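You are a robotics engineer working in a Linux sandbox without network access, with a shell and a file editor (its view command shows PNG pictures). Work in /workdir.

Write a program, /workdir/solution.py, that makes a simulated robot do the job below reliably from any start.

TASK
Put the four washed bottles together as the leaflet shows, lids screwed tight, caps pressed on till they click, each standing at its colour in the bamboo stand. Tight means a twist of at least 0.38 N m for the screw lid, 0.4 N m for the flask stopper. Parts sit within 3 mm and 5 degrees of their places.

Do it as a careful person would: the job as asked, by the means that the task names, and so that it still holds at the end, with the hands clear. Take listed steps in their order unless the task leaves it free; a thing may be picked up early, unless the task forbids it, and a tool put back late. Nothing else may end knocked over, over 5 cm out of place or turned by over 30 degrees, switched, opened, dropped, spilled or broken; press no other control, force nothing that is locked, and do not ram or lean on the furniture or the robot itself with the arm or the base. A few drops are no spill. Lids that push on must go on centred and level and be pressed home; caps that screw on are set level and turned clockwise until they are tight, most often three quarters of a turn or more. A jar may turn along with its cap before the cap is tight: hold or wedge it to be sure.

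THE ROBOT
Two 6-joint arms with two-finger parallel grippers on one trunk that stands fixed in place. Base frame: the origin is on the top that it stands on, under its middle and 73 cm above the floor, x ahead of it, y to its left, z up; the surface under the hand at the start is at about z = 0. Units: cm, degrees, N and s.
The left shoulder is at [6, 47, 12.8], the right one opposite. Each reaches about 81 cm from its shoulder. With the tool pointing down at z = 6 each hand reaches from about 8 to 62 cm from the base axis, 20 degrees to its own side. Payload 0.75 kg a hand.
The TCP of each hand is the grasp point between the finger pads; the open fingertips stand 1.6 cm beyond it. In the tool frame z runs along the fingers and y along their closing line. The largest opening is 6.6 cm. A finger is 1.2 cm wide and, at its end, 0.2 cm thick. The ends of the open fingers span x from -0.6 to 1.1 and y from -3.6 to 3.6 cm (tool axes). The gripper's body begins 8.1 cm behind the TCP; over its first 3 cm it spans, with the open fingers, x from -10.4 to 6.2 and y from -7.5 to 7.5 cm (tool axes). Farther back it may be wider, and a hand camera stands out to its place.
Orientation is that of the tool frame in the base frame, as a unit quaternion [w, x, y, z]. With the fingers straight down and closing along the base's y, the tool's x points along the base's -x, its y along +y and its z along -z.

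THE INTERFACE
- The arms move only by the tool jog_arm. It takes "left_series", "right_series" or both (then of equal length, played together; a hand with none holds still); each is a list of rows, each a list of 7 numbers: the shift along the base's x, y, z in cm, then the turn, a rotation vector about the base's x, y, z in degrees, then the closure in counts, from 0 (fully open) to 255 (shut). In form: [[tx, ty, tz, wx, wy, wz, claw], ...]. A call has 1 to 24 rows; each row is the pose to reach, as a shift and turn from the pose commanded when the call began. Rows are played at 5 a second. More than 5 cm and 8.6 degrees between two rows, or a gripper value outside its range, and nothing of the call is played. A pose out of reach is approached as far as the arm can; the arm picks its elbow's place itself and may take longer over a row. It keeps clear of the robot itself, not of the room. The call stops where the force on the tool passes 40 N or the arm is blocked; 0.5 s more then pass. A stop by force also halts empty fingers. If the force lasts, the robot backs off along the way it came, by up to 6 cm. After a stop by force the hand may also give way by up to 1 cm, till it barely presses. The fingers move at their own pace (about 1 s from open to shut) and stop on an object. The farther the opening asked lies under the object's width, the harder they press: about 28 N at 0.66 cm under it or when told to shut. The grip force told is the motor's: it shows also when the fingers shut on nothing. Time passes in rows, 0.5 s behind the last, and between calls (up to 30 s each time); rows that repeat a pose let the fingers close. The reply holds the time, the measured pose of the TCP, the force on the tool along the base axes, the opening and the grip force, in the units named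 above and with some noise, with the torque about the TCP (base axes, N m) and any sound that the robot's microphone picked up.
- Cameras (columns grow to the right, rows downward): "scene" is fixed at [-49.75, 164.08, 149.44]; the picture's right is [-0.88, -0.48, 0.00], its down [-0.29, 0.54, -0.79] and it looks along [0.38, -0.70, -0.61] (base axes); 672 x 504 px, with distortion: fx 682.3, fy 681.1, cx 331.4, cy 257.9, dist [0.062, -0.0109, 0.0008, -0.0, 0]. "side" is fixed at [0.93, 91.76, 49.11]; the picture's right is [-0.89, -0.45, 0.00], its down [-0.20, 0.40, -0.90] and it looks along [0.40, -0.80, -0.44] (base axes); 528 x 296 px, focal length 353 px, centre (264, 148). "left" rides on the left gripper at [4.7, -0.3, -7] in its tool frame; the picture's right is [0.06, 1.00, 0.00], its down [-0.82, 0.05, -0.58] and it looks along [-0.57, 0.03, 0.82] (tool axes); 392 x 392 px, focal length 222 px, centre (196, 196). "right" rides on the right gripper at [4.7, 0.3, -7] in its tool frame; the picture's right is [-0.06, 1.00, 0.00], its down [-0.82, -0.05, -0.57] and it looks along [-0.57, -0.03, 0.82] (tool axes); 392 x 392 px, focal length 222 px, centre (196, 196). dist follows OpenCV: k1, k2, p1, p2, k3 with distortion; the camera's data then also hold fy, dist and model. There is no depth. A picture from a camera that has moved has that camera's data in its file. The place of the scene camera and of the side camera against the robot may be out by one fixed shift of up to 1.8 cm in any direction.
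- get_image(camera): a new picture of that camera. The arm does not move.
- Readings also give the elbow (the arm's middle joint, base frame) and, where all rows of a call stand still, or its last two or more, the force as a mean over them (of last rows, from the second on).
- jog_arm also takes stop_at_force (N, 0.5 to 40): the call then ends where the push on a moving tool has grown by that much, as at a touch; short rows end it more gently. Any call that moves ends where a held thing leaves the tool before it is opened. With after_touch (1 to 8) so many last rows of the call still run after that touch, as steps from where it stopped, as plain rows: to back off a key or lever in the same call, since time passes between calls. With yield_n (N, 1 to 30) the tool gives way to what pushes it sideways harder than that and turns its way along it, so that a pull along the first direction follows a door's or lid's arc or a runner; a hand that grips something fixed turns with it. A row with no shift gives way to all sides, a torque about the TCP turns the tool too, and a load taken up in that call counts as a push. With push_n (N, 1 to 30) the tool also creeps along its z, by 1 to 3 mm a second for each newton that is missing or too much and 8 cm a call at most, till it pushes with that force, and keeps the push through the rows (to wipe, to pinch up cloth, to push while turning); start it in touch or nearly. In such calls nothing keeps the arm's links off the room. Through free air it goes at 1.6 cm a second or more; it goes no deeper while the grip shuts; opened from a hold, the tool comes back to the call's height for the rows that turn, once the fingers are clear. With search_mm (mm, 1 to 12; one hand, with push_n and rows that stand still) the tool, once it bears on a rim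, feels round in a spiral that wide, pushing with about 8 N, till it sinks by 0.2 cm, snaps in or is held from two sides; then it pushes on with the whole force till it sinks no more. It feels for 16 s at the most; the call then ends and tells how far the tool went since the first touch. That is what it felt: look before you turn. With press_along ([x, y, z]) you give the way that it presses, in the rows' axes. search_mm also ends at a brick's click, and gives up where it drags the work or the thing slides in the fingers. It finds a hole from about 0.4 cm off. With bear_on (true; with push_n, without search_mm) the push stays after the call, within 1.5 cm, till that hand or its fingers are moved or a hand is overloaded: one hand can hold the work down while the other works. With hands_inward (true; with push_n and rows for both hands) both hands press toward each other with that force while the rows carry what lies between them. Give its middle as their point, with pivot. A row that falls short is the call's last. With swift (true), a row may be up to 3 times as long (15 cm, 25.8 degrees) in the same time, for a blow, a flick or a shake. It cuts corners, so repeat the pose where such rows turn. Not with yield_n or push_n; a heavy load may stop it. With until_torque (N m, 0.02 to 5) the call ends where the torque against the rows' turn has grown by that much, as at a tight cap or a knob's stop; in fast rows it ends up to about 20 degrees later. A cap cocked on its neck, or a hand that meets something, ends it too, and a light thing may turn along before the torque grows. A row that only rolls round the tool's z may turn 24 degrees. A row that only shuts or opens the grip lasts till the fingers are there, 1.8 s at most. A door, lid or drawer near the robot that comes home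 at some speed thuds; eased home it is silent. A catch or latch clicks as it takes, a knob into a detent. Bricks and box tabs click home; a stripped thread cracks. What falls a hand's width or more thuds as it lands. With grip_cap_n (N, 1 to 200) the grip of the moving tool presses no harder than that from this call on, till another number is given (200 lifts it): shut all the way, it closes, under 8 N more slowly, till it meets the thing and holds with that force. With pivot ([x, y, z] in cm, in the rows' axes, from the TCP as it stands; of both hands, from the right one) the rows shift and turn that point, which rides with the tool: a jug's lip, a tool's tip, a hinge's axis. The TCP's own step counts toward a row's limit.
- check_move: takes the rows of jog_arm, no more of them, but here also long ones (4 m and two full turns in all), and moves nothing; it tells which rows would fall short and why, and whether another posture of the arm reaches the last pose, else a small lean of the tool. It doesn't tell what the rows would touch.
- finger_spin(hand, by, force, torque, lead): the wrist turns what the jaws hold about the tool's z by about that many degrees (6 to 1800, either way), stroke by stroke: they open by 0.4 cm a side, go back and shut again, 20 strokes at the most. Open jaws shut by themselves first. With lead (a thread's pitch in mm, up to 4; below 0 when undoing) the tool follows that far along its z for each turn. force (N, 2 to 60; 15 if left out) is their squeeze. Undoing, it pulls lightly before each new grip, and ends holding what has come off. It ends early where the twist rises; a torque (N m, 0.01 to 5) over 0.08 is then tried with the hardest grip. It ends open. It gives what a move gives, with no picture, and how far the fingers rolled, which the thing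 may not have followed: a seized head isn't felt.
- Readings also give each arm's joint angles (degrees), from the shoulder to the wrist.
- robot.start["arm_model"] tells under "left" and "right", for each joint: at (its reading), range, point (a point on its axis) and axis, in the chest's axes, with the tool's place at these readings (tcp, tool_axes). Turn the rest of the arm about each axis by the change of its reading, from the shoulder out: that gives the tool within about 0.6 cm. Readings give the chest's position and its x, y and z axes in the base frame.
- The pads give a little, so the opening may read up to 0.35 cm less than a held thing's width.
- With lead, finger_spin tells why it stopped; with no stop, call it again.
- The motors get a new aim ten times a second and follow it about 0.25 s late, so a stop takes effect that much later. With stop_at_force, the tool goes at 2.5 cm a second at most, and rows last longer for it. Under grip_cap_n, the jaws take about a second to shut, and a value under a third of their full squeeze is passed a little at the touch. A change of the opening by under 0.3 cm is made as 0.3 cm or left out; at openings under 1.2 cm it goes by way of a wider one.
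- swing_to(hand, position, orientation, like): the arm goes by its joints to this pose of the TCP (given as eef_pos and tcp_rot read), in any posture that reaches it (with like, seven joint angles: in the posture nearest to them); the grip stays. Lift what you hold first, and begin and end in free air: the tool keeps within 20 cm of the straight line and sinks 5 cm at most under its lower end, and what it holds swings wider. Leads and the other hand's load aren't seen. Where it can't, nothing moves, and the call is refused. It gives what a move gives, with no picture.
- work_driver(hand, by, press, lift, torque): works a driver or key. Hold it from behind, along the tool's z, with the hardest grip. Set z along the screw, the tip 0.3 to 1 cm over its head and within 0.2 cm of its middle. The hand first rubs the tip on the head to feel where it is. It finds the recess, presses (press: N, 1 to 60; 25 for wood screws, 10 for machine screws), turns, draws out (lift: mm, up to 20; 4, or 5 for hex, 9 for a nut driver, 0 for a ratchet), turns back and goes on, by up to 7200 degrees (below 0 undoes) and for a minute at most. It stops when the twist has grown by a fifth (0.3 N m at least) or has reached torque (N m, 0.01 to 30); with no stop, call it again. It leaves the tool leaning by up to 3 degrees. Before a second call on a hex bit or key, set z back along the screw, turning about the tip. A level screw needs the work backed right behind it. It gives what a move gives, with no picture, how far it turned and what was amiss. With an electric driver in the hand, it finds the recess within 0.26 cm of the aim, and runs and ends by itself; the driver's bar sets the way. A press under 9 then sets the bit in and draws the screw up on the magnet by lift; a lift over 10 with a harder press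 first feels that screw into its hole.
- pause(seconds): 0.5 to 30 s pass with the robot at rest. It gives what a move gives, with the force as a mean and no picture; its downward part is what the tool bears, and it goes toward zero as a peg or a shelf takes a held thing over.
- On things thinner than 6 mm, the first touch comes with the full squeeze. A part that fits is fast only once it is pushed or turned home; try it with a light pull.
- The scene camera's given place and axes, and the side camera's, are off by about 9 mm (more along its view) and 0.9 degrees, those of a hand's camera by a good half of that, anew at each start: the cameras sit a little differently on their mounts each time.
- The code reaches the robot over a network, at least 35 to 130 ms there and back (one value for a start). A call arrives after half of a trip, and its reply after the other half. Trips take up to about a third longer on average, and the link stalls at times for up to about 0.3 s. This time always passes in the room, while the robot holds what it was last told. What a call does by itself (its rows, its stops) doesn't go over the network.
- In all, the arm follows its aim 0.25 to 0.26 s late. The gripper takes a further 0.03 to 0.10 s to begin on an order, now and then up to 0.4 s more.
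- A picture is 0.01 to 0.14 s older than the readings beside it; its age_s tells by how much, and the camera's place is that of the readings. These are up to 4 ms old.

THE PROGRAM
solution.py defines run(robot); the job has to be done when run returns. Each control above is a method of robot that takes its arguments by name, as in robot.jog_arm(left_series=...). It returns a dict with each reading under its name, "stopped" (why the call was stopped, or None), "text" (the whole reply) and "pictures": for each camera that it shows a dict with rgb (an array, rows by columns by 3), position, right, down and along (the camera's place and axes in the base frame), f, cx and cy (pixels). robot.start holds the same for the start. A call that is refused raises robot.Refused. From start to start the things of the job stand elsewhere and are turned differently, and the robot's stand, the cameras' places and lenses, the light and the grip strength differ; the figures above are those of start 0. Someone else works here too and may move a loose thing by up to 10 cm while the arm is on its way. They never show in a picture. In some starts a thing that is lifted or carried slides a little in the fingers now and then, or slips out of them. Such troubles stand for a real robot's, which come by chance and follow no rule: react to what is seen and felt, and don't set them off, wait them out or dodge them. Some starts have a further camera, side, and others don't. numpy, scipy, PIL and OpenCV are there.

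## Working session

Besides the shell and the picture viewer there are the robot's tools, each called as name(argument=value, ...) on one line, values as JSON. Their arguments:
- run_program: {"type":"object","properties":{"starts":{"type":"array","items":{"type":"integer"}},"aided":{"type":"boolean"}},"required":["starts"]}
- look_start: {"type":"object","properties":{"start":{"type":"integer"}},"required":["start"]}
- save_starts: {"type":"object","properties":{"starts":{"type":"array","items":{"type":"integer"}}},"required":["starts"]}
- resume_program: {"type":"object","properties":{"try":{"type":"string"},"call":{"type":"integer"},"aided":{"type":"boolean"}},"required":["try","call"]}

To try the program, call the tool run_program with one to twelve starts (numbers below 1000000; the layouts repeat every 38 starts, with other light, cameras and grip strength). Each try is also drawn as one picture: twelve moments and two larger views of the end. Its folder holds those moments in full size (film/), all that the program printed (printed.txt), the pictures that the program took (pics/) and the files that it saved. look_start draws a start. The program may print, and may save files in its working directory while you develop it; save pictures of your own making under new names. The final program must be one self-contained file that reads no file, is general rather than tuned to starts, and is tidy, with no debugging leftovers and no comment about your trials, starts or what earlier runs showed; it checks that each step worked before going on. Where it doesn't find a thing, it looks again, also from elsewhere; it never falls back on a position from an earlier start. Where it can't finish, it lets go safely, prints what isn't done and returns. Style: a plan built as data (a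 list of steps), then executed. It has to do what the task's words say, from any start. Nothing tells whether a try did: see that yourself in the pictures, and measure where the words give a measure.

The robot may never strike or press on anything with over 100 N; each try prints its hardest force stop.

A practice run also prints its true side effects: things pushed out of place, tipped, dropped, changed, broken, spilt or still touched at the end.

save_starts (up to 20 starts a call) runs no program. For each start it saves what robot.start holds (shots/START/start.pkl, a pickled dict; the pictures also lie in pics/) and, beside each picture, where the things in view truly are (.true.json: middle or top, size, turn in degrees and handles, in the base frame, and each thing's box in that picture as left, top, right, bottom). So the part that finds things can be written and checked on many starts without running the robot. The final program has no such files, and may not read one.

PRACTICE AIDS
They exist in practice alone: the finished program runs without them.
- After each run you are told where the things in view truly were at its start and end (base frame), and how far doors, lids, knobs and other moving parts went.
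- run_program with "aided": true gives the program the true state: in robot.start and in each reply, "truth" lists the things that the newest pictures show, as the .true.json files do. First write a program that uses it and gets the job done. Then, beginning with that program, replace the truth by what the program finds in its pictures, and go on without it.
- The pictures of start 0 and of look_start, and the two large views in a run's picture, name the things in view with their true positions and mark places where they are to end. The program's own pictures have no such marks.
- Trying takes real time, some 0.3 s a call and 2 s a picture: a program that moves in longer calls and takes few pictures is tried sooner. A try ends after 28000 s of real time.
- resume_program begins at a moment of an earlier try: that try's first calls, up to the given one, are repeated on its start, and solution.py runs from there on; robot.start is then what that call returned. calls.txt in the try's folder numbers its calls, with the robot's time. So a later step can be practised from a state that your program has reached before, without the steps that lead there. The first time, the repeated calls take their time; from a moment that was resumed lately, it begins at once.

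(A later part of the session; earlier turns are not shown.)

run_program(starts=[147,148,143,111,112,113,114,115,118,119,120,121], aided=false)

```text
start 147: the program ran to its end; ended at 1105 s after 787 calls; force stops 0; side effects: none; picture: runs/053_start147/film.png
truly, at the start (base frame, cm): bamboo bottle stand middle [38.5, 12.7, 1.7], turned -91.0 degrees; infuser bottle middle [47.7, 45.1, 8.0], turned 48.0 degrees; fruit basket middle [25.4, 11.4, 4.9], turned 115.0 degrees; pip sieve middle [28.8, 23.5, 1.3], turned 56.0 degrees; mixer bottle middle [65.8, -22.8, 7.5], turned -104.0 degrees; wire mixing ball middle [49.1, 15.5, 1.8], turned -77.0 degrees; strainer middle [54.2, -30.3, 1.3], turned 89.0 degrees; tea flask middle [35.5, 39.9, 8.3], turned -65.0 degrees; tea basket middle [17.8, 30.2, 3.6], turned -129.0 degrees; filter bottle middle [51.0, -7.5, 8.5], turned -88.0 degrees; filter holder middle [26.5, 56.1, 4.1], turned -48.0 degrees; carbon filter middle [52.9, -16.0, 2.6], turned -140.0 degrees; screw lid middle [34.8, -15.7, 2.3], turned -92.0 degrees; spout cap middle [16.5, 37.0, 1.0], turned -37.0 degrees; screw lid middle [26.0, 44.0, 2.2], turned -110.0 degrees; spout cap middle [23.2, 2.4, 1.0], turned 48.0 degrees
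truly, at the end (base frame, cm): bamboo bottle stand middle [38.5, 12.7, 1.7], turned -91.0 degrees; infuser bottle middle [39.0, 26.1, 8.8], turned -23.0 degrees; fruit basket middle [39.1, 26.1, 13.2], turned 104.0 degrees; pip sieve middle [39.1, 26.0, 18.3], turned 29.0 degrees; mixer bottle middle [38.8, 17.1, 8.3], turned -88.0 degrees; wire mixing ball middle [38.2, 16.9, 3.0], turned 174.0 degrees; strainer middle [38.9, 17.1, 15.7], turned 115.0 degrees; tea flask middle [38.6, 8.2, 9.1], turned -154.0 degrees; tea basket middle [38.7, 8.2, 14.9], turned -177.0 degrees; filter bottle middle [38.6, -1.0, 9.3], turned -128.0 degrees; filter holder middle [38.6, -1.0, 14.9], turned 176.0 degrees; carbon filter middle [38.6, -1.0, 18.0], turned -179.0 degrees; screw lid middle [39.0, 26.1, 17.8], turned 149.0 degrees; spout cap middle [39.0, 26.1, 19.6], turned -26.0 degrees; screw lid middle [38.8, 17.1, 16.7], turned 59.0 degrees; spout cap middle [38.8, 17.1, 18.4], turned 75.0 degrees
All steps are done.

start 148: the program ran to its end; ended at 1056 s after 791 calls; force stops 0; side effects: none; picture: runs/053_start148/film.png
truly, at the start (base frame, cm): bamboo bottle stand middle [37.6, -1.3, 1.7], turned -90.0 degrees; infuser bottle middle [52.2, 26.8, 8.0], turned -45.0 degrees; fruit basket middle [27.1, -37.1, 4.9], turned 58.0 degrees; pip sieve middle [41.9, -28.4, 1.3], turned 173.0 degrees; mixer bottle middle [65.2, -36.9, 7.5], turned -6.0 degrees; wire mixing ball middle [15.8, 15.3, 1.8], turned -72.0 degrees; strainer middle [50.0, -44.4, 1.3], turned 140.0 degrees; tea flask middle [58.2, 36.2, 8.3], turned -115.0 degrees; tea basket middle [42.0, 23.8, 3.6], turned -15.0 degrees; filter bottle middle [56.0, -30.8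, 8.5], turned 7.0 degrees; filter holder middle [16.1, 7.6, 4.1], turned -65.0 degrees; carbon filter middle [17.3, -54.9, 2.6], turned -31.0 degrees; screw lid middle [18.2, -25.0, 2.3], turned 167.0 degrees; spout cap middle [22.8, 9.7, 1.0], turned 17.0 degrees; screw lid middle [23.2, 25.8, 2.2], turned 66.0 degrees; spout cap middle [14.7, -4.7, 1.0], turned 105.0 degrees
truly, at the end (base frame, cm): bamboo bottle stand middle [37.6, -1.3, 1.7], turned -90.0 degrees; infuser bottle middle [37.9, 12.3, 8.8], turned -115.0 degrees; fruit basket middle [37.9, 12.3, 13.2], turned 80.0 degrees; pip sieve middle [37.9, 12.4, 18.3], turned 161.0 degrees; mixer bottle middle [37.9, 3.3, 8.3], turned -21.0 degrees; wire mixing ball middle [37.9, 2.6, 3.0], turned -125.0 degrees; strainer middle [37.9, 3.4, 15.7], turned 131.0 degrees; tea flask middle [37.8, -5.9, 9.1], turned 160.0 degrees; tea basket middle [37.8, -5.9, 14.9], turned -81.0 degrees; filter bottle middle [37.9, -14.9, 9.3], turned 3.0 degrees; filter holder middle [37.9, -14.9, 14.9], turned -132.0 degrees; carbon filter middle [37.8, -14.9, 18.0], turned 94.0 degrees; screw lid middle [37.9, 12.3, 17.8], turned 58.0 degrees; spout cap middle [37.9, 12.3, 19.6], turned 34.0 degrees; screw lid middle [37.9, 3.3, 16.7], turned -81.0 degrees; spout cap middle [37.9, 3.3, 18.4], turned 168.0 degrees
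All steps are done.

start 143: the program ran to its end; ended at 1227 s after 899 calls; force stops 0; side effects: none; picture: runs/053_start143/film.png
truly, at the start (base frame, cm): bamboo bottle stand middle [35.3, 10.2, 1.7], turned -91.0 degrees; infuser bottle middle [41.0, 36.6, 8.0], turned -162.0 degrees; fruit basket middle [41.1, -37.4, 4.9], turned 30.0 degrees; pip sieve middle [5.2, 9.6, 1.3], turned -128.0 degrees; mixer bottle middle [46.3, -23.4, 7.5], turned -12.0 degrees; wire mixing ball middle [24.7, 24.0, 1.8], turned -171.0 degrees; strainer middle [39.0, -15.1, 1.3], turned 58.0 degrees; tea flask middle [51.7, 56.8, 8.3], turned 99.0 degrees; tea basket middle [25.8, 13.3, 3.6], turned 162.0 degrees; filter bottle middle [48.3, -13.5, 8.5], turned -61.0 degrees; filter holder middle [17.1, 23.8, 4.1], turned -114.0 degrees; carbon filter middle [45.1, 12.9, 2.6], turned 65.0 degrees; screw lid middle [13.1, -12.5, 2.3], turned -162.0 degrees; spout cap middle [32.0, 33.1, 1.0], turned -121.0 degrees; screw lid middle [30.7, 52.6, 2.2], turned -15.0 degrees; spout cap middle [20.9, 3.9, 1.0], turned 116.0 degrees
truly, at the end (base frame, cm): bamboo bottle stand middle [35.4, 10.2, 1.7], turned -91.0 degrees; infuser bottle middle [35.9, 23.6, 8.8], turned 112.0 degrees; fruit basket middle [35.9, 23.6, 13.2], turned 63.0 degrees; pip sieve middle [35.9, 23.5, 18.3], turned -123.0 degrees; mixer bottle middle [35.7, 14.7, 8.3], turned -153.0 degrees; wire mixing ball middle [36.3, 14.6, 3.0], turned 117.0 degrees; strainer middle [35.7, 14.7, 15.7], turned -5.0 degrees; tea flask middle [35.5, 5.7, 9.1], turned -71.0 degrees; tea basket middle [35.5, 5.7, 14.9], turned 67.0 degrees; filter bottle middle [35.5, -3.4, 9.3], turned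 -156.0 degrees; filter holder middle [35.4, -3.4, 14.9], turned 139.0 degrees; carbon filter middle [35.3, -3.4, 18.0], turned 4.0 degrees; screw lid middle [35.9, 23.6, 17.8], turned 82.0 degrees; spout cap middle [35.9, 23.6, 19.6], turned 139.0 degrees; screw lid middle [35.7, 14.7, 16.7], turned 62.0 degrees; spout cap middle [35.7, 14.7, 18.4], turned 144.0 degrees
Trouble: the mixer bottle does not go down to its seat.
All steps are done.

start 111: the program ran to its end; ended at 1068 s after 763 calls; force stops 0; side effects: none; picture: runs/053_start111/film.png
truly, at the start (base frame, cm): bamboo bottle stand middle [38.0, 6.2, 1.7], turned -89.0 degrees; infuser bottle middle [53.0, 33.7, 8.0], turned -44.0 degrees; fruit basket middle [36.0, -33.3, 4.9], turned -139.0 degrees; pip sieve middle [44.3, 30.9, 1.3], turned 80.0 degrees; mixer bottle middle [47.3, -32.2, 7.5], turned 17.0 degrees; wire mixing ball middle [27.8, 2.8, 1.8], turned -127.0 degrees; strainer middle [54.8, -44.7, 1.3], turned -16.0 degrees; tea flask middle [45.0, 51.7, 8.3], turned 49.0 degrees; tea basket middle [19.1, 3.1, 3.6], turned -55.0 degrees; filter bottle middle [45.1, -20.3, 8.5], turned -36.0 degrees; filter holder middle [26.8, 11.1, 4.1], turned -42.0 degrees; carbon filter middle [48.0, -0.5, 2.6], turned 11.0 degrees; screw lid middle [22.6, -23.4, 2.3], turned -45.0 degrees; spout cap middle [17.3, 28.9, 1.0], turned 85.0 degrees; screw lid middle [22.8, 38.1, 2.2], turned -131.0 degrees; spout cap middle [20.2, -5.3, 1.0], turned 9.0 degrees
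truly, at the end (base frame, cm): bamboo bottle stand middle [38.0, 6.2, 1.7], turned -89.0 degrees; infuser bottle middle [38.0, 19.6, 8.8], turned -110.0 degrees; fruit basket middle [38.0, 19.5, 13.2], turned -113.0 degrees; pip sieve middle [38.0, 19.4, 18.3], turned 22.0 degrees; mixer bottle middle [38.1, 10.8, 8.3], turned 2.0 degrees; wire mixing ball middle [38.6, 11.2, 3.0], turned 152.0 degrees; strainer middle [38.0, 10.7, 15.7], turned -1.0 degrees; tea flask middle [38.3, 1.8, 9.1], turned -60.0 degrees; tea basket middle [38.2, 1.7, 14.9], turned -82.0 degrees; filter bottle middle [38.7, -7.4, 9.3], turned -154.0 degrees; filter holder middle [38.8, -7.4, 14.9], turned 164.0 degrees; carbon filter middle [38.8, -7.4, 18.0], turned 176.0 degrees; screw lid middle [38.0, 19.6, 17.8], turned -144.0 degrees; spout cap middle [38.0, 19.6, 19.6], turned 97.0 degrees; screw lid middle [38.1, 10.8, 16.7], turned 73.0 degrees; spout cap middle [38.1, 10.8, 18.4], turned 35.0 degrees
Trouble: the tea flask slipped out of the fingers.
Trouble: the tea flask slipped out of the fingers.
All steps are done.

start 112: the program ran to its end; ended at 1090 s after 823 calls; force stops 0; side effects: none; picture: runs/053_start112/film.png
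truly, at the start (base frame, cm): bamboo bottle stand middle [38.2, 5.7, 1.7], turned -89.0 degrees; infuser bottle middle [42.2, 29.8, 8.0], turned 135.0 degrees; fruit basket middle [48.3, -11.6, 4.9], turned -84.0 degrees; pip sieve middle [21.9, 17.4, 1.3], turned -45.0 degrees; mixer bottle middle [47.9, -39.8, 7.5], turned -165.0 degrees; wire mixing ball middle [48.1, 11.2, 1.8], turned 87.0 degrees; strainer middle [27.2, -44.8, 1.3], turned 102.0 degrees; tea flask middle [40.2, 39.0, 8.3], turned 83.0 degrees; tea basket middle [65.6, 45.2, 3.6], turned 58.0 degrees; filter bottle middle [51.5, -26.4, 8.5], turned 115.0 degrees; filter holder middle [33.1, 50.0, 4.1], turned -119.0 degrees; carbon filter middle [38.2, -35.8, 2.6], turned 44.0 degrees; screw lid middle [32.1, -23.6, 2.3], turned 131.0 degrees; spout cap middle [24.5, 27.3, 1.0], turned 48.0 degrees; screw lid middle [33.3, 29.4, 2.2], turned -86.0 degrees; spout cap middle [28.3, 1.1, 1.0], turned -74.0 degrees
truly, at the end (base frame, cm): bamboo bottle stand middle [38.2, 5.7, 1.7], turned -89.0 degrees; infuser bottle middle [38.2, 19.1, 8.8], turned 71.0 degrees; pip sieve middle [38.3, 19.1, 18.3], turned -69.0 degrees; mixer bottle middle [38.3, 10.2, 8.3], turned 115.0 degrees; wire mixing ball middle [38.6, 10.8, 3.0], turned -4.0 degrees; strainer middle [38.2, 10.1, 15.7], turned 87.0 degrees; tea flask middle [38.4, 1.2, 9.1], turned -14.0 degrees; tea basket middle [38.4, 1.3, 14.9], turned -53.0 degrees; filter bottle middle [38.7, -7.8, 9.3], turned 111.0 degrees; filter holder middle [38.7, -7.7, 14.9], turned 146.0 degrees; carbon filter middle [38.7, -7.8, 18.0], turned 41.0 degrees; screw lid middle [38.2, 19.1, 17.8], turned 54.0 degrees; spout cap middle [38.2, 19.1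, 19.6], turned 61.0 degrees; screw lid middle [38.3, 10.2, 16.7], turned 132.0 degrees; spout cap middle [38.3, 10.2, 18.4], turned -60.0 degrees; flask stopper middle [38.4, 1.2, 17.4], turned -13.0 degrees
All steps are done.

start 113: the program ran to its end; ended at 1191 s after 852 calls; force stops 0; side effects: none; picture: runs/053_start113/film.png
truly, at the start (base frame, cm): bamboo bottle stand middle [39.4, -4.8, 1.7], turned -85.0 degrees; infuser bottle middle [46.8, 22.4, 8.0], turned -119.0 degrees; fruit basket middle [35.4, -52.8, 4.9], turned 139.0 degrees; pip sieve middle [27.9, -7.1, 1.3], turned -148.0 degrees; mixer bottle middle [41.9, -44.7, 7.5], turned 178.0 degrees; wire mixing ball middle [30.2, 32.1, 1.8], turned -40.0 degrees; strainer middle [53.6, -40.0, 1.3], turned -97.0 degrees; tea flask middle [48.7, 37.2, 8.3], turned -80.0 degrees; tea basket middle [24.8, 23.6, 3.6], turned 104.0 degrees; filter bottle middle [33.0, -32.4, 8.5], turned 3.0 degrees; filter holder middle [37.3, 49.4, 4.1], turned 9.0 degrees; carbon filter middle [42.8, -32.0, 2.6], turned 89.0 degrees; screw lid middle [25.3, -33.4, 2.3], turned -5.0 degrees; spout cap middle [38.4, 21.6, 1.0], turned 71.0 degrees; screw lid middle [15.0, 19.2, 2.2], turned 99.0 degrees; spout cap middle [18.5, -0.6, 1.0], turned 72.0 degrees
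truly, at the end (base frame, cm): bamboo bottle stand middle [39.4, -4.8, 1.7], turned -85.0 degrees; infuser bottle middle [38.5, 8.8, 8.8], turned 122.0 degrees; fruit basket middle [38.4, 8.8, 13.2], turned 102.0 degrees; pip sieve middle [38.4, 8.9, 18.3], turned 126.0 degrees; mixer bottle middle [39.3, -0.3, 8.3], turned 168.0 degrees; wire mixing ball middle [38.8, -0.7, 3.0], turned -171.0 degrees; strainer middle [39.3, -0.2, 15.7], turned -113.0 degrees; tea flask middle [40.0, -9.3, 9.1], turned 117.0 degrees; tea basket middle [40.1, -9.3, 14.9], turned -40.0 degrees; filter bottle middle [40.7, -18.1, 9.3], turned -21.0 degrees; filter holder middle [40.8, -18.1, 14.9], turned -119.0 degrees; carbon filter middle [40.8, -18.1, 18.0], turned 73.0 degrees; screw lid middle [38.5, 8.8, 17.8], turned -107.0 degrees; spout cap middle [38.5, 8.8, 19.6], turned 59.0 degrees; screw lid middle [39.3, -0.3, 16.7], turned -32.0 degrees; spout cap middle [39.3, -0.3, 18.4], turned 51.0 degrees
All steps are done.

start 114: the program ran to its end; ended at 1268 s after 940 calls; force stops 0; side effects: none; picture: runs/053_start114/film.png
truly, at the start (base frame, cm): bamboo bottle stand middle [42.9, 5.3, 1.7], turned 83.0 degrees; infuser bottle middle [47.3, 30.8, 8.0], turned -159.0 degrees; fruit basket middle [21.5, -33.9, 4.9], turned 70.0 degrees; pip sieve middle [29.1, 12.2, 1.3], turned 6.0 degrees; mixer bottle middle [46.7, -32.9, 7.5], turned -81.0 degrees; wire mixing ball middle [23.7, 1.7, 1.8], turned -16.0 degrees; strainer middle [9.5, -20.5, 1.3], turned -157.0 degrees; tea flask middle [53.7, 40.6, 8.3], turned -115.0 degrees; tea basket middle [52.0, 50.9, 3.6], turned -179.0 degrees; filter bottle middle [69.4, -23.3, 8.5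], turned 56.0 degrees; filter holder middle [42.2, 45.3, 4.1], turned -38.0 degrees; carbon filter middle [45.1, -42.2, 2.6], turned 30.0 degrees; screw lid middle [33.1, -33.7, 2.3], turned 72.0 degrees; spout cap middle [28.5, 28.2, 1.0], turned -81.0 degrees; screw lid middle [38.4, 30.8, 2.2], turned 118.0 degrees; spout cap middle [29.3, -4.3, 1.0], turned 77.0 degrees
truly, at the end (base frame, cm): bamboo bottle stand middle [42.9, 5.3, 1.7], turned 83.0 degrees; infuser bottle middle [41.0, -8.1, 8.8], turned 87.0 degrees; fruit basket middle [41.0, -8.0, 13.2], turned -19.0 degrees; pip sieve middle [41.0, -8.1, 18.3], turned -94.0 degrees; mixer bottle middle [42.1, 0.8, 8.3], turned -94.0 degrees; wire mixing ball middle [42.8, 0.9, 3.0], turned 19.0 degrees; strainer middle [42.2, 0.7, 15.7], turned 131.0 degrees; tea flask middle [43.3, 9.8, 9.1], turned 148.0 degrees; tea basket middle [43.3, 9.8, 14.9], turned 66.0 degrees; filter bottle middle [44.4, 18.7, 9.3], turned 84.0 degrees; filter holder middle [44.5, 18.7, 14.9], turned -110.0 degrees; screw lid middle [41.0, -8.1, 17.8], turned -76.0 degrees; spout cap middle [41.0, -8.1, 19.6], turned -100.0 degrees; screw lid middle [42.1, 0.8, 16.7], turned -55.0 degrees; spout cap middle [42.1, 0.8, 18.4], turned 90.0 degrees; flask stopper middle [43.3, 9.8, 17.4], turned -36.0 degrees
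Trouble: the tea flask slipped out of the fingers.
All steps are done.

start 115: the program ran to its end; ended at 1012 s after 746 calls; force stops 0; side effects: none; picture: runs/053_start115/film.png
truly, at the start (base frame, cm): bamboo bottle stand middle [39.6, 17.2, 1.7], turned -91.0 degrees; infuser bottle middle [40.5, 44.5, 8.0], turned 59.0 degrees; fruit basket middle [21.4, -32.3, 4.9], turned 63.0 degrees; pip sieve middle [28.8, 18.2, 1.3], turned -147.0 degrees; mixer bottle middle [41.8, -21.2, 7.5], turned -119.0 degrees; wire mixing ball middle [27.3, 30.9, 1.8], turned -50.0 degrees; strainer middle [10.4, -8.8, 1.3], turned 143.0 degrees; tea flask middle [56.1, 43.2, 8.3], turned -11.0 degrees; tea basket middle [20.6, 18.9, 3.6], turned 139.0 degrees; filter bottle middle [58.1, -13.5, 8.5], turned 45.0 degrees; filter holder middle [31.3, 41.0, 4.1], turned 179.0 degrees; carbon filter middle [30.0, -5.7, 2.6], turned -32.0 degrees; screw lid middle [29.9, -13.9, 2.3], turned -102.0 degrees; spout cap middle [13.0, 35.7, 1.0], turned -50.0 degrees; screw lid middle [31.0, 50.6, 2.2], turned -60.0 degrees; spout cap middle [29.2, 6.4, 1.0], turned -18.0 degrees
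truly, at the end (base frame, cm): bamboo bottle stand middle [39.7, 17.2, 1.7], turned -91.0 degrees; infuser bottle middle [40.3, 30.6, 8.8], turned -47.0 degrees; fruit basket middle [40.3, 30.6, 13.1], turned 54.0 degrees; pip sieve middle [40.3, 30.7, 18.3], turned 152.0 degrees; mixer bottle middle [40.0, 21.6, 8.3], turned -131.0 degrees; wire mixing ball middle [40.2, 21.2, 3.1], turned 155.0 degrees; strainer middle [40.1, 21.6, 15.7], turned 161.0 degrees; tea flask middle [40.0, 12.6, 9.1], turned -161.0 degrees; tea basket middle [40.0, 12.6, 14.9], turned 45.0 degrees; filter bottle middle [39.7, 3.7, 9.3], turned 29.0 degrees; filter holder middle [39.7, 3.6, 14.9], turned 90.0 degrees; carbon filter middle [39.6, 3.6, 18.0], turned -62.0 degrees; screw lid middle [40.3, 30.6, 17.8], turned 120.0 degrees; spout cap middle [40.3, 30.6, 19.6], turned -18.0 degrees; screw lid middle [40.0, 21.6, 16.7], turned 86.0 degrees; spout cap middle [40.0, 21.6, 18.4], turned 19.0 degrees
All steps are done.

start 118: the program ran to its end; ended at 1216 s after 855 calls; force stops 0; side effects: none; picture: runs/053_start118/film.png
truly, at the start (base frame, cm): bamboo bottle stand middle [38.5, 2.8, 1.7], turned -91.0 degrees; infuser bottle middle [39.3, 38.3, 8.0], turned -176.0 degrees; fruit basket middle [39.7, -47.7, 4.9], turned 3.0 degrees; pip sieve middle [23.0, 1.7, 1.3], turned 57.0 degrees; mixer bottle middle [51.4, -37.9, 7.5], turned -154.0 degrees; wire mixing ball middle [45.8, 25.4, 1.8], turned -24.0 degrees; strainer middle [11.2, -10.5, 1.3], turned -9.0 degrees; tea flask middle [19.0, 26.0, 8.3], turned 72.0 degrees; tea basket middle [58.0, 38.8, 3.6], turned -149.0 degrees; filter bottle middle [40.2, -23.9, 8.5], turned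 133.0 degrees; filter holder middle [49.0, 15.2, 4.1], turned 114.0 degrees; carbon filter middle [40.0, -33.6, 2.6], turned 180.0 degrees; screw lid middle [30.5, -27.0, 2.3], turned -105.0 degrees; spout cap middle [32.1, 32.8, 1.0], turned -108.0 degrees; screw lid middle [20.3, 35.2, 2.2], turned -120.0 degrees; spout cap middle [25.1, -6.2, 1.0], turned -70.0 degrees
truly, at the end (base frame, cm): bamboo bottle stand middle [38.6, 2.8, 1.7], turned -91.0 degrees; infuser bottle middle [39.2, 16.3, 8.8], turned 113.0 degrees; fruit basket middle [39.2, 16.3, 13.2], turned 79.0 degrees; pip sieve middle [39.2, 16.2, 18.3], turned 46.0 degrees; mixer bottle middle [38.8, 7.3, 8.3], turned 138.0 degrees; wire mixing ball middle [39.0, 7.3, 3.0], turned 143.0 degrees; strainer middle [38.8, 7.3, 15.7], turned -104.0 degrees; tea flask middle [38.7, -1.7, 9.1], turned 4.0 degrees; tea basket middle [38.7, -1.7, 14.9], turned 72.0 degrees; filter bottle middle [38.7, -10.8, 9.3], turned 114.0 degrees; filter holder middle [38.7, -10.8, 14.9], turned 8.0 degrees; screw lid middle [39.2, 16.3, 17.8], turned -168.0 degrees; spout cap middle [39.2, 16.3, 19.6], turned -117.0 degrees; screw lid middle [38.8, 7.3, 16.7], turned 36.0 degrees; spout cap middle [38.8, 7.3, 18.4], turned -50.0 degrees; flask stopper middle [38.7, -1.7, 17.4], turned -72.0 degrees
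All steps are done.

start 119: the program ran to its end; ended at 1146 s after 800 calls; force stops 0; side effects: none; picture: runs/053_start119/film.png
truly, at the start (base frame, cm): bamboo bottle stand middle [35.0, 4.2, 1.7], turned -94.0 degrees; infuser bottle middle [48.3, 30.8, 8.0], turned -109.0 degrees; fruit basket middle [36.2, -41.4, 4.9], turned 174.0 degrees; pip sieve middle [22.8, 8.5, 1.3], turned 51.0 degrees; mixer bottle middle [53.7, -37.5, 7.5], turned 148.0 degrees; wire mixing ball middle [47.7, 20.1, 1.8], turned -133.0 degrees; strainer middle [33.0, -34.2, 1.3], turned 8.0 degrees; tea flask middle [39.5, 40.0, 8.3], turned 124.0 degrees; tea basket middle [52.2, 41.4, 3.6], turned -90.0 degrees; filter bottle middle [61.1, -23.6, 8.5], turned -170.0 degrees; filter holder middle [10.9, 22.4, 4.1], turned -167.0 degrees; carbon filter middle [34.7, -22.5, 2.6], turned -53.0 degrees; screw lid middle [43.0, -29.5, 2.3], turned -116.0 degrees; spout cap middle [13.9, 12.8, 1.0], turned -30.0 degrees; screw lid middle [27.6, 35.7, 2.2], turned -18.0 degrees; spout cap middle [13.8, 0.9, 1.0], turned 64.0 degrees
truly, at the end (base frame, cm): bamboo bottle stand middle [35.0, 4.2, 1.7], turned -94.0 degrees; infuser bottle middle [36.1, 17.6, 8.8], turned 175.0 degrees; fruit basket middle [36.1, 17.5, 13.2], turned -156.0 degrees; pip sieve middle [36.1, 17.5, 18.3], turned 25.0 degrees; mixer bottle middle [35.5, 8.7, 8.3], turned 138.0 degrees; wire mixing ball middle [35.0, 8.9, 3.1], turned -170.0 degrees; strainer middle [35.5, 8.8, 15.7], turned -15.0 degrees; tea flask middle [34.9, -0.2, 9.1], turned 3.0 degrees; tea basket middle [34.9, -0.2, 14.9], turned 137.0 degrees; filter bottle middle [34.3, -9.4, 9.3], turned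 -179.0 degrees; filter holder middle [34.3, -9.4, 14.9], turned 120.0 degrees; carbon filter middle [34.3, -9.3, 18.0], turned -126.0 degrees; screw lid middle [36.1, 17.6, 17.8], turned 168.0 degrees; spout cap middle [36.1, 17.6, 19.6], turned 2.0 degrees; screw lid middle [35.5, 8.7, 16.7], turned 175.0 degrees; spout cap middle [35.5, 8.7, 18.4], turned 110.0 degrees
Trouble: the infuser bottle slipped out of the fingers.
All steps are done.

start 120: the program ran to its end; ended at 1113 s after 803 calls; force stops 0; side effects: none; picture: runs/053_start120/film.png
truly, at the start (base frame, cm): bamboo bottle stand middle [42.8, 15.3, 1.7], turned -95.0 degrees; infuser bottle middle [49.9, 44.3, 8.0], turned -77.0 degrees; fruit basket middle [16.9, -18.8, 4.9], turned 23.0 degrees; pip sieve middle [25.3, 8.4, 1.3], turned 97.0 degrees; mixer bottle middle [41.7, -26.4, 7.5], turned 93.0 degrees; wire mixing ball middle [15.6, 19.3, 1.8], turned 131.0 degrees; strainer middle [57.7, -21.1, 1.3], turned -77.0 degrees; tea flask middle [45.4, 55.4, 8.3], turned -145.0 degrees; tea basket middle [66.0, 41.4, 3.6], turned -163.0 degrees; filter bottle middle [49.2, -14.3, 8.5], turned -30.0 degrees; filter holder middle [33.2, 45.8, 4.1], turned -51.0 degrees; carbon filter middle [31.9, -26.6, 2.6], turned -6.0 degrees; screw lid middle [33.5, -18.7, 2.3], turned -14.0 degrees; spout cap middle [23.9, 22.2, 1.0], turned -97.0 degrees; screw lid middle [22.8, 40.1, 2.2], turned -130.0 degrees; spout cap middle [28.0, -1.5, 1.0], turned -108.0 degrees
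truly, at the end (base frame, cm): bamboo bottle stand middle [42.8, 15.3, 1.7], turned -95.0 degrees; infuser bottle middle [44.3, 28.6, 8.8], turned -139.0 degrees; pip sieve middle [44.3, 28.6, 18.3], turned 97.0 degrees; mixer bottle middle [43.4, 19.7, 8.3], turned 87.0 degrees; wire mixing ball middle [42.7, 19.5, 3.1], turned 51.0 degrees; strainer middle [43.5, 19.7, 15.7], turned -65.0 degrees; tea flask middle [42.8, 10.8, 9.1], turned 41.0 degrees; tea basket middle [42.8, 10.8, 14.9], turned 99.0 degrees; filter bottle middle [41.9, 1.8, 9.3], turned -64.0 degrees; filter holder middle [41.8, 1.8, 14.9], turned -151.0 degrees; carbon filter middle [41.7, 1.8, 18.0], turned -61.0 degrees; screw lid middle [44.3, 28.6, 17.8], turned -106.0 degrees; spout cap middle [44.3, 28.6, 19.6], turned -69.0 degrees; screw lid middle [43.4, 19.7, 16.7], turned 41.0 degrees; spout cap middle [43.4, 19.7, 18.4], turned -79.0 degrees; flask stopper middle [42.8, 10.8, 17.4], turned -100.0 degrees
All steps are done.

start 121: the program ran to its end; ended at 1094 s after 779 calls; force stops 0; side effects: none; picture: runs/053_start121/film.png
truly, at the start (base frame, cm): bamboo bottle stand middle [37.3, -16.5, 1.7], turned -96.0 degrees; infuser bottle middle [49.0, 18.2, 8.0], turned 151.0 degrees; fruit basket middle [24.3, -53.6, 4.9], turned -67.0 degrees; pip sieve middle [23.0, 7.3, 1.3], turned -91.0 degrees; mixer bottle middle [44.2, -48.9, 7.5], turned -31.0 degrees; wire mixing ball middle [24.5, -9.1, 1.8], turned -33.0 degrees; strainer middle [13.9, -29.4, 1.3], turned 177.0 degrees; tea flask middle [58.2, 15.4, 8.3], turned 21.0 degrees; tea basket middle [12.9, 23.2, 3.6], turned 56.0 degrees; filter bottle middle [53.9, -44.5, 8.5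], turned -97.0 degrees; filter holder middle [66.4, 19.8, 4.1], turned 109.0 degrees; carbon filter middle [40.6, -62.1, 2.6], turned -96.0 degrees; screw lid middle [34.4, -46.0, 2.3], turned -109.0 degrees; spout cap middle [35.2, 12.3, 1.0], turned -116.0 degrees; screw lid middle [32.6, 20.2, 2.2], turned -21.0 degrees; spout cap middle [24.4, -29.2, 1.0], turned 8.0 degrees
truly, at the end (base frame, cm): bamboo bottle stand middle [37.4, -16.5, 1.7], turned -96.0 degrees; infuser bottle middle [39.1, -3.0, 8.8], turned 88.0 degrees; fruit basket middle [39.2, -3.0, 13.1], turned -39.0 degrees; pip sieve middle [39.2, -3.1, 18.3], turned -157.0 degrees; mixer bottle middle [38.2, -12.2, 8.3], turned -72.0 degrees; wire mixing ball middle [37.5, -12.2, 3.0], turned -107.0 degrees; strainer middle [38.3, -12.2, 15.7], turned 65.0 degrees; tea flask middle [37.0, -21.0, 9.1], turned 177.0 degrees; tea basket middle [37.1, -21.0, 14.9], turned -117.0 degrees; filter bottle middle [36.0, -30.0, 9.3], turned -113.0 degrees; filter holder middle [36.0, -29.9, 14.9], turned -24.0 degrees; carbon filter middle [36.0, -29.8, 18.0], turned -83.0 degrees; screw lid middle [39.1, -3.0, 17.8], turned 164.0 degrees; spout cap middle [39.1, -3.0, 19.6], turned -127.0 degrees; screw lid middle [38.2, -12.2, 16.7], turned 105.0 degrees; spout cap middle [38.2, -12.2, 18.4], turned -3.0 degrees
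All steps are done.
```

```bash
cd /workdir; cat dev/ends.py; python3 dev/ends.py 053; ls runs/053_start147; for d in runs/053_*; do echo $d; cat $d/printed.txt | head; done
```

```text
import cv2,glob,sys,numpy as np
T=[]
for run in sorted(glob.glob(f'/workdir/runs/{sys.argv[1]}_start*'),key=lambda p:int(p.split('start')[1])):
    im=cv2.imread(sorted(glob.glob(run+'/film/*'))[-1]); h=cv2.cvtColor(im,cv2.COLOR_BGR2HSV)
    m=((h[...,1]>130)&(h[...,2]>60)&((h[...,0]<5)|(h[...,0]>174))).astype(np.uint8); n,l,s,c=cv2.connectedComponentsWithStats(cv2.dilate(m,np.ones((3,3))))
    H,W=im.shape[:2]; k=1+np.argmax(s[1:,4]*np.exp(-((c[1:]-[W/2,H/2])**2).sum(1)/(W/4)**2)); x,y=c[k].astype(int); r=W//8
    x=min(max(x,r),W-r); y=min(max(y,r),H-r)
    t=cv2.resize(im[y-int(r*.75):y+int(r*.75),x-r:x+r],(380,285),interpolation=cv2.INTER_CUBIC); cv2.putText(t,run.split('start')[1],(4,20),0,.7,(0,255,255),2); T.append(t)
while len(T)%4: T.append(T[0]*0)
cv2.imwrite('/tmp/m.png',np.vstack([np.hstack(T[i:i+4]) for i in range(0,len(T),4)]))
calls.txt
film
film.png
pics
printed.txt
solution.py
runs/053_start111
Trouble: the tea flask slipped out of the fingers.
Trouble: the tea flask slipped out of the fingers.
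All steps are done.
runs/053_start112
All steps are done.
runs/053_start113
All steps are done.
runs/053_start114
Trouble: the tea flask slipped out of the fingers.
All steps are done.
runs/053_start115
All steps are done.
runs/053_start118
All steps are done.
runs/053_start119
Trouble: the infuser bottle slipped out of the fingers.
All steps are done.
runs/053_start120
All steps are done.
runs/053_start121
All steps are done.
runs/053_start143
Trouble: the mixer bottle does not go down to its seat.
All steps are done.
runs/053_start147
All steps are done.
runs/053_start148
All steps are done.
```

View /tmp/m.png

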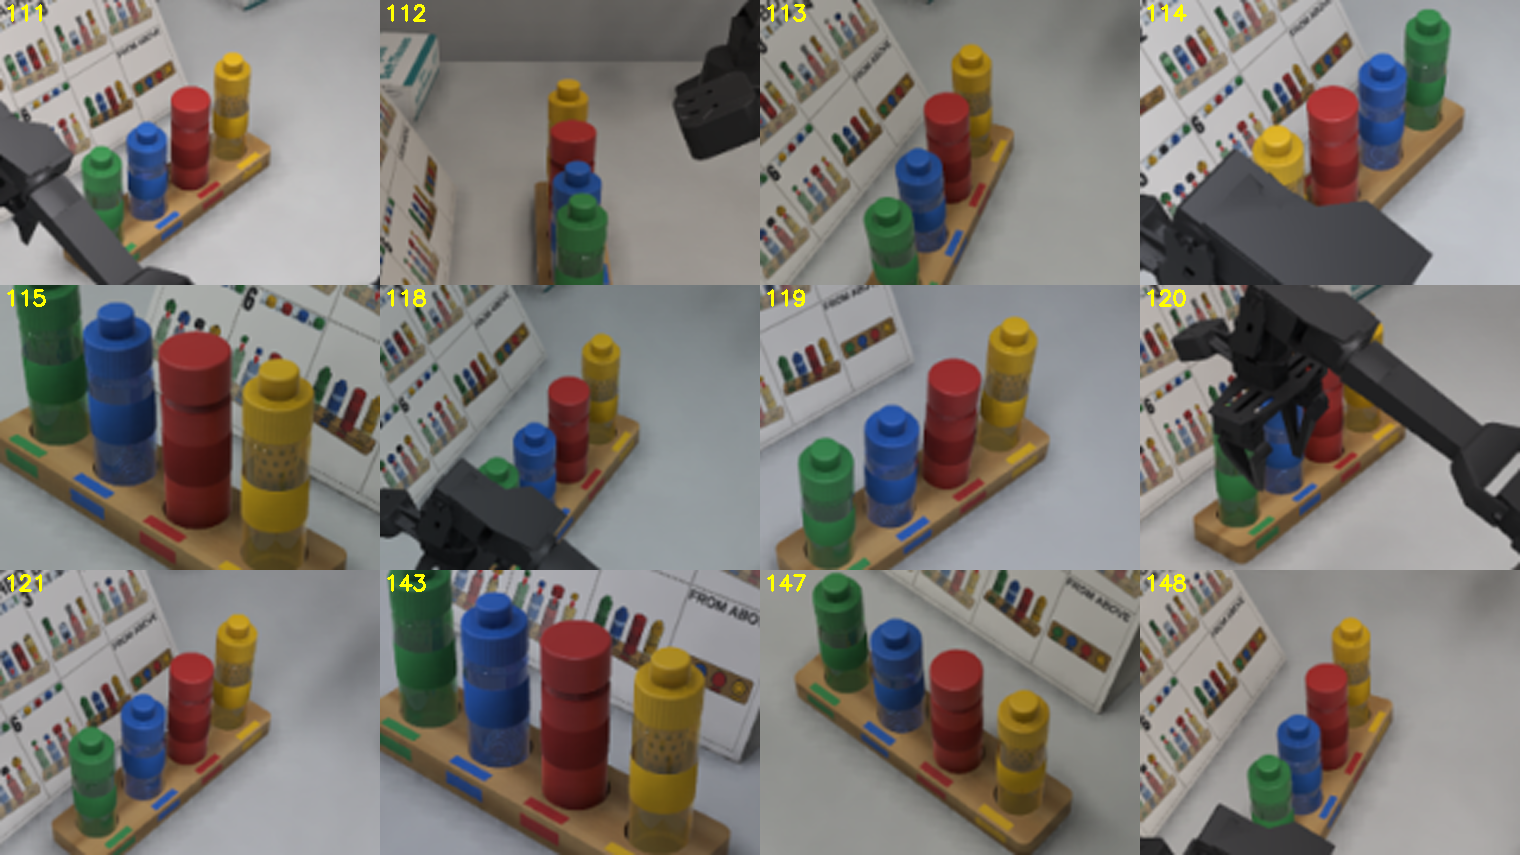

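View /workdir/runs/053_start120/film.png

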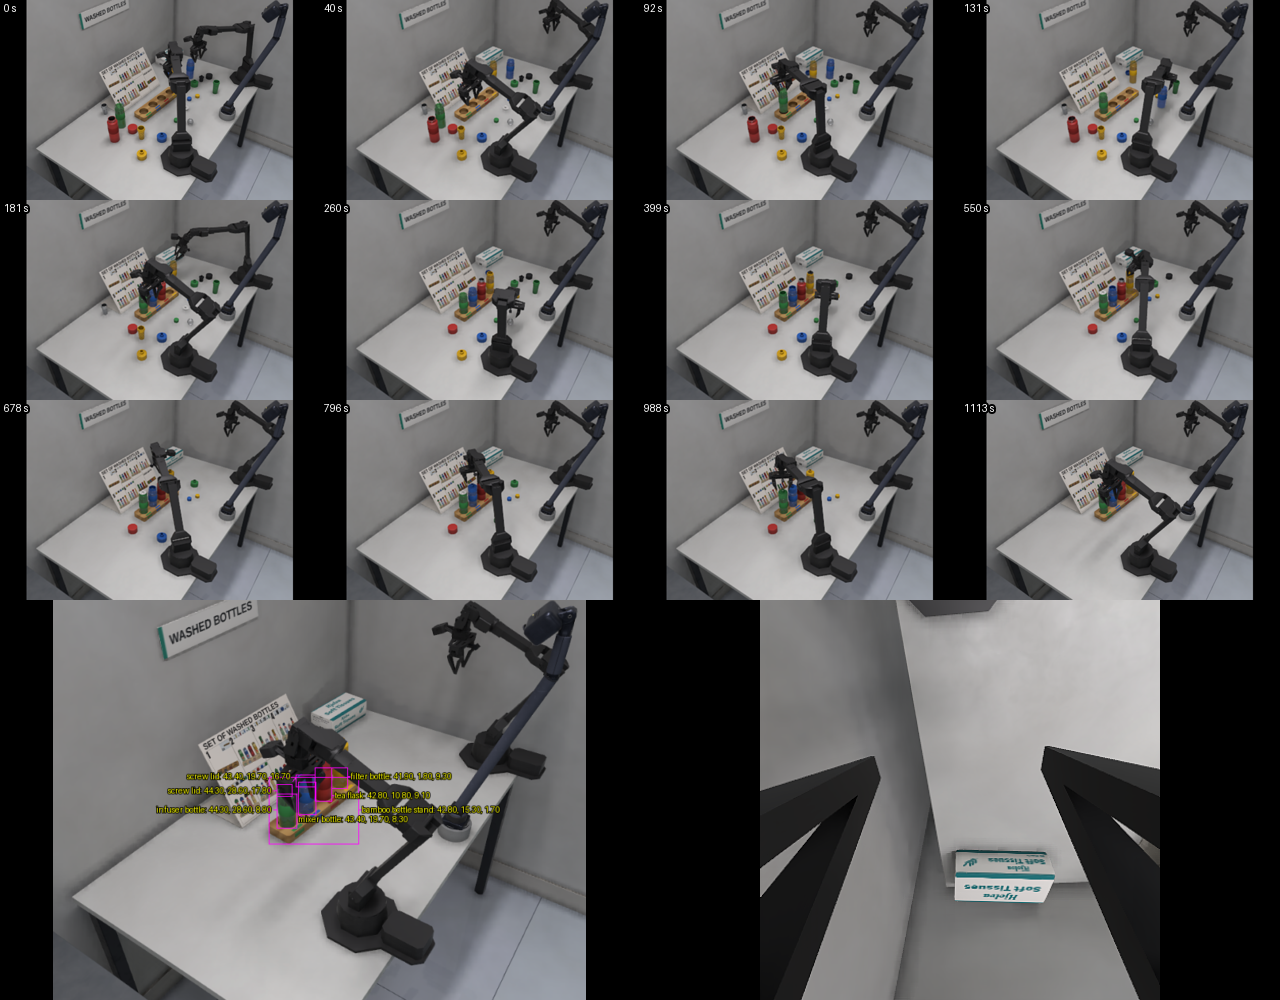

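```bash
cd /workdir; cmp solution.py runs/053_start120/solution.py && echo same; grep -n -E "^import|^from" solution.py; grep -n -E "print\(" solution.py; echo ---; grep -n -i -E "#|trial|debug|earlier|start [0-9]|todo|seed" solution.py | cut -c1-170 | head -120; echo ---; sed -n 1,26p solution.py; python3 -m pyflakes solution.py 2>&1 | head
```

```text
same
6:import math
7:import re
8:from contextlib import suppress
9:from dataclasses import dataclass, field, replace
10:from itertools import combinations, compress, islice, product
12:import cv2
13:import numpy as np
14:from scipy.sparse import csr_matrix
15:from scipy.sparse.csgraph import dijkstra
16:from scipy.spatial.distance import cdist
17:from scipy.spatial.transform import Rotation
2039:        print(f"The {part.name} {reason}.")
2252:            print(f"The {part.name} was not felt to get tight.")
2298:            print(f"The {step.part} was not heard to click.")
2329:                print(f"Trouble: {trouble}.")
2339:                print(f"Trouble: {trouble}.")
2350:        print(f"Stopping: {trouble}.")
2353:        print(f"Not done: {step.action} {step.part} ({step.base}).")
2355:        print("All steps are done.")
---
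24:FAULTS = (Trouble, ValueError)  # a fit or a pose that has no solution raises ValueError
27:# --------------------------------------------------------------------------- geometry
36:TIP = np.array([0.22, 0.0, 1.3])  # the point between the pads that does the gripping, tool frame
199:# --------------------------------------------------------------------------- the things and their shapes
224:        self.grip = grip  # how far down the fingertips reach when they take it
364:# name: colour, shape
393:    at: np.ndarray = None  # the middle of its foot; None until it is found
395:    base: "Thing" = None  # what it has been put on or into
435:# --------------------------------------------------------------------------- measuring in pictures
438:# colour: hue, its spread, least saturation
683:# --------------------------------------------------------------------------- calibrating the arms
837:# --------------------------------------------------------------------------- finding things
984:# --------------------------------------------------------------------------- driving an arm
1120:# --------------------------------------------------------------------------- keeping clear of things
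1122:# Balls (x, y, z, radius) in the tool frame that cover one finger, measured from its pad, and the gripper's body.
1128:# Upright cylinders (x, y, radius, height) of the robot itself: the camera post and the arms' feet.
1130:# The robot keeps this box round its gripper's body out of these cylinders round its shoulders.
1133:LEVER = np.array([0.8, 0.8, 0.6, 0.3, 0.35, 0.15])  # about how far the hand moves with a degree of each joint
1143:    share: float = 0.85  # of its outline that was found in the last picture
1185:        self.leaflet = None  # the middle of its lower edge, and its axes with x pointing behind it
1186:        self.clutter = []  # upright cylinders round whatever else was seen
1347:# --------------------------------------------------------------------------- looking round
1349:# Hand poses as (heading inwards, distance from the shoulder, height, tilt) from which the table is searched.
1355:# Tool tilt, turn and roll for the looks at the stand that calibrate the wrist.
1357:# How far a thing may have sunk (cm) and swung (degrees) in the fingers.
1359:FOUND = 0.27  # the least fit with which a part counts as found
1360:DULL = ("tea basket",)  # parts that hardly stand out from the table
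1361:FAINT = 0.11  # the least fit with which one of these is worth a closer look
1362:FOUND_CLOSE = 0.155  # and the least with which it counts as found after that
1377:        self.glimpses = []  # places where a missing part may have been seen
1630:# --------------------------------------------------------------------------- taking and carrying
1634:WAISTS = (0.58, 0.74, 0.42)  # where along its length a part that lies is gripped
1658:        self.failed_grips = []  # the arm, the part as it stood and the tool axes of each
1873:# --------------------------------------------------------------------------- putting the bottles together
1880:    depth: float  # how far the part's foot ends under the top of its base
1908:THREAD_START = 0.8  # how far a lid sinks over its neck before it is turned
1909:TIGHT = 0.66  # N m as read at the wrist, which leaves well over 0.4 after the joints' friction
1911:LID_LIFT = 4.3  # from the grip on a lid to where the open fingers can swing over it
1912:EDGE_RISE = 0.05 * UP  # of a bottle, for each degree that it tips over the edge of its foot
1916:# Offsets (in the direction of its swing, and across that) at which a part is tried on its opening.
1918:FEEL_STEPS = {"insert": 0.3, "screw": 0.2, "click": 0.17}  # the unit of these offsets
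2077:        """Looks whether a part that was put in earlier is still there, and puts it in again if it has come off."""
---
"""Puts the four washed bottles together in the bamboo stand, in the order of the leaflet.

Units are cm, degrees and N. Both hand cameras are calibrated on the things on the table, every
part is found and measured in their pictures, and each step is checked before the next begins.
"""
import math
import re
from contextlib import suppress
from dataclasses import dataclass, field, replace
from itertools import combinations, compress, islice, product

import cv2
import numpy as np
from scipy.sparse import csr_matrix
from scipy.sparse.csgraph import dijkstra
from scipy.spatial.distance import cdist
from scipy.spatial.transform import Rotation


class Trouble(Exception):
    """A step did not go as it should."""


FAULTS = (Trouble, ValueError)  # a fit or a pose that has no solution raises ValueError
python3.13: No module named pyflakes
```

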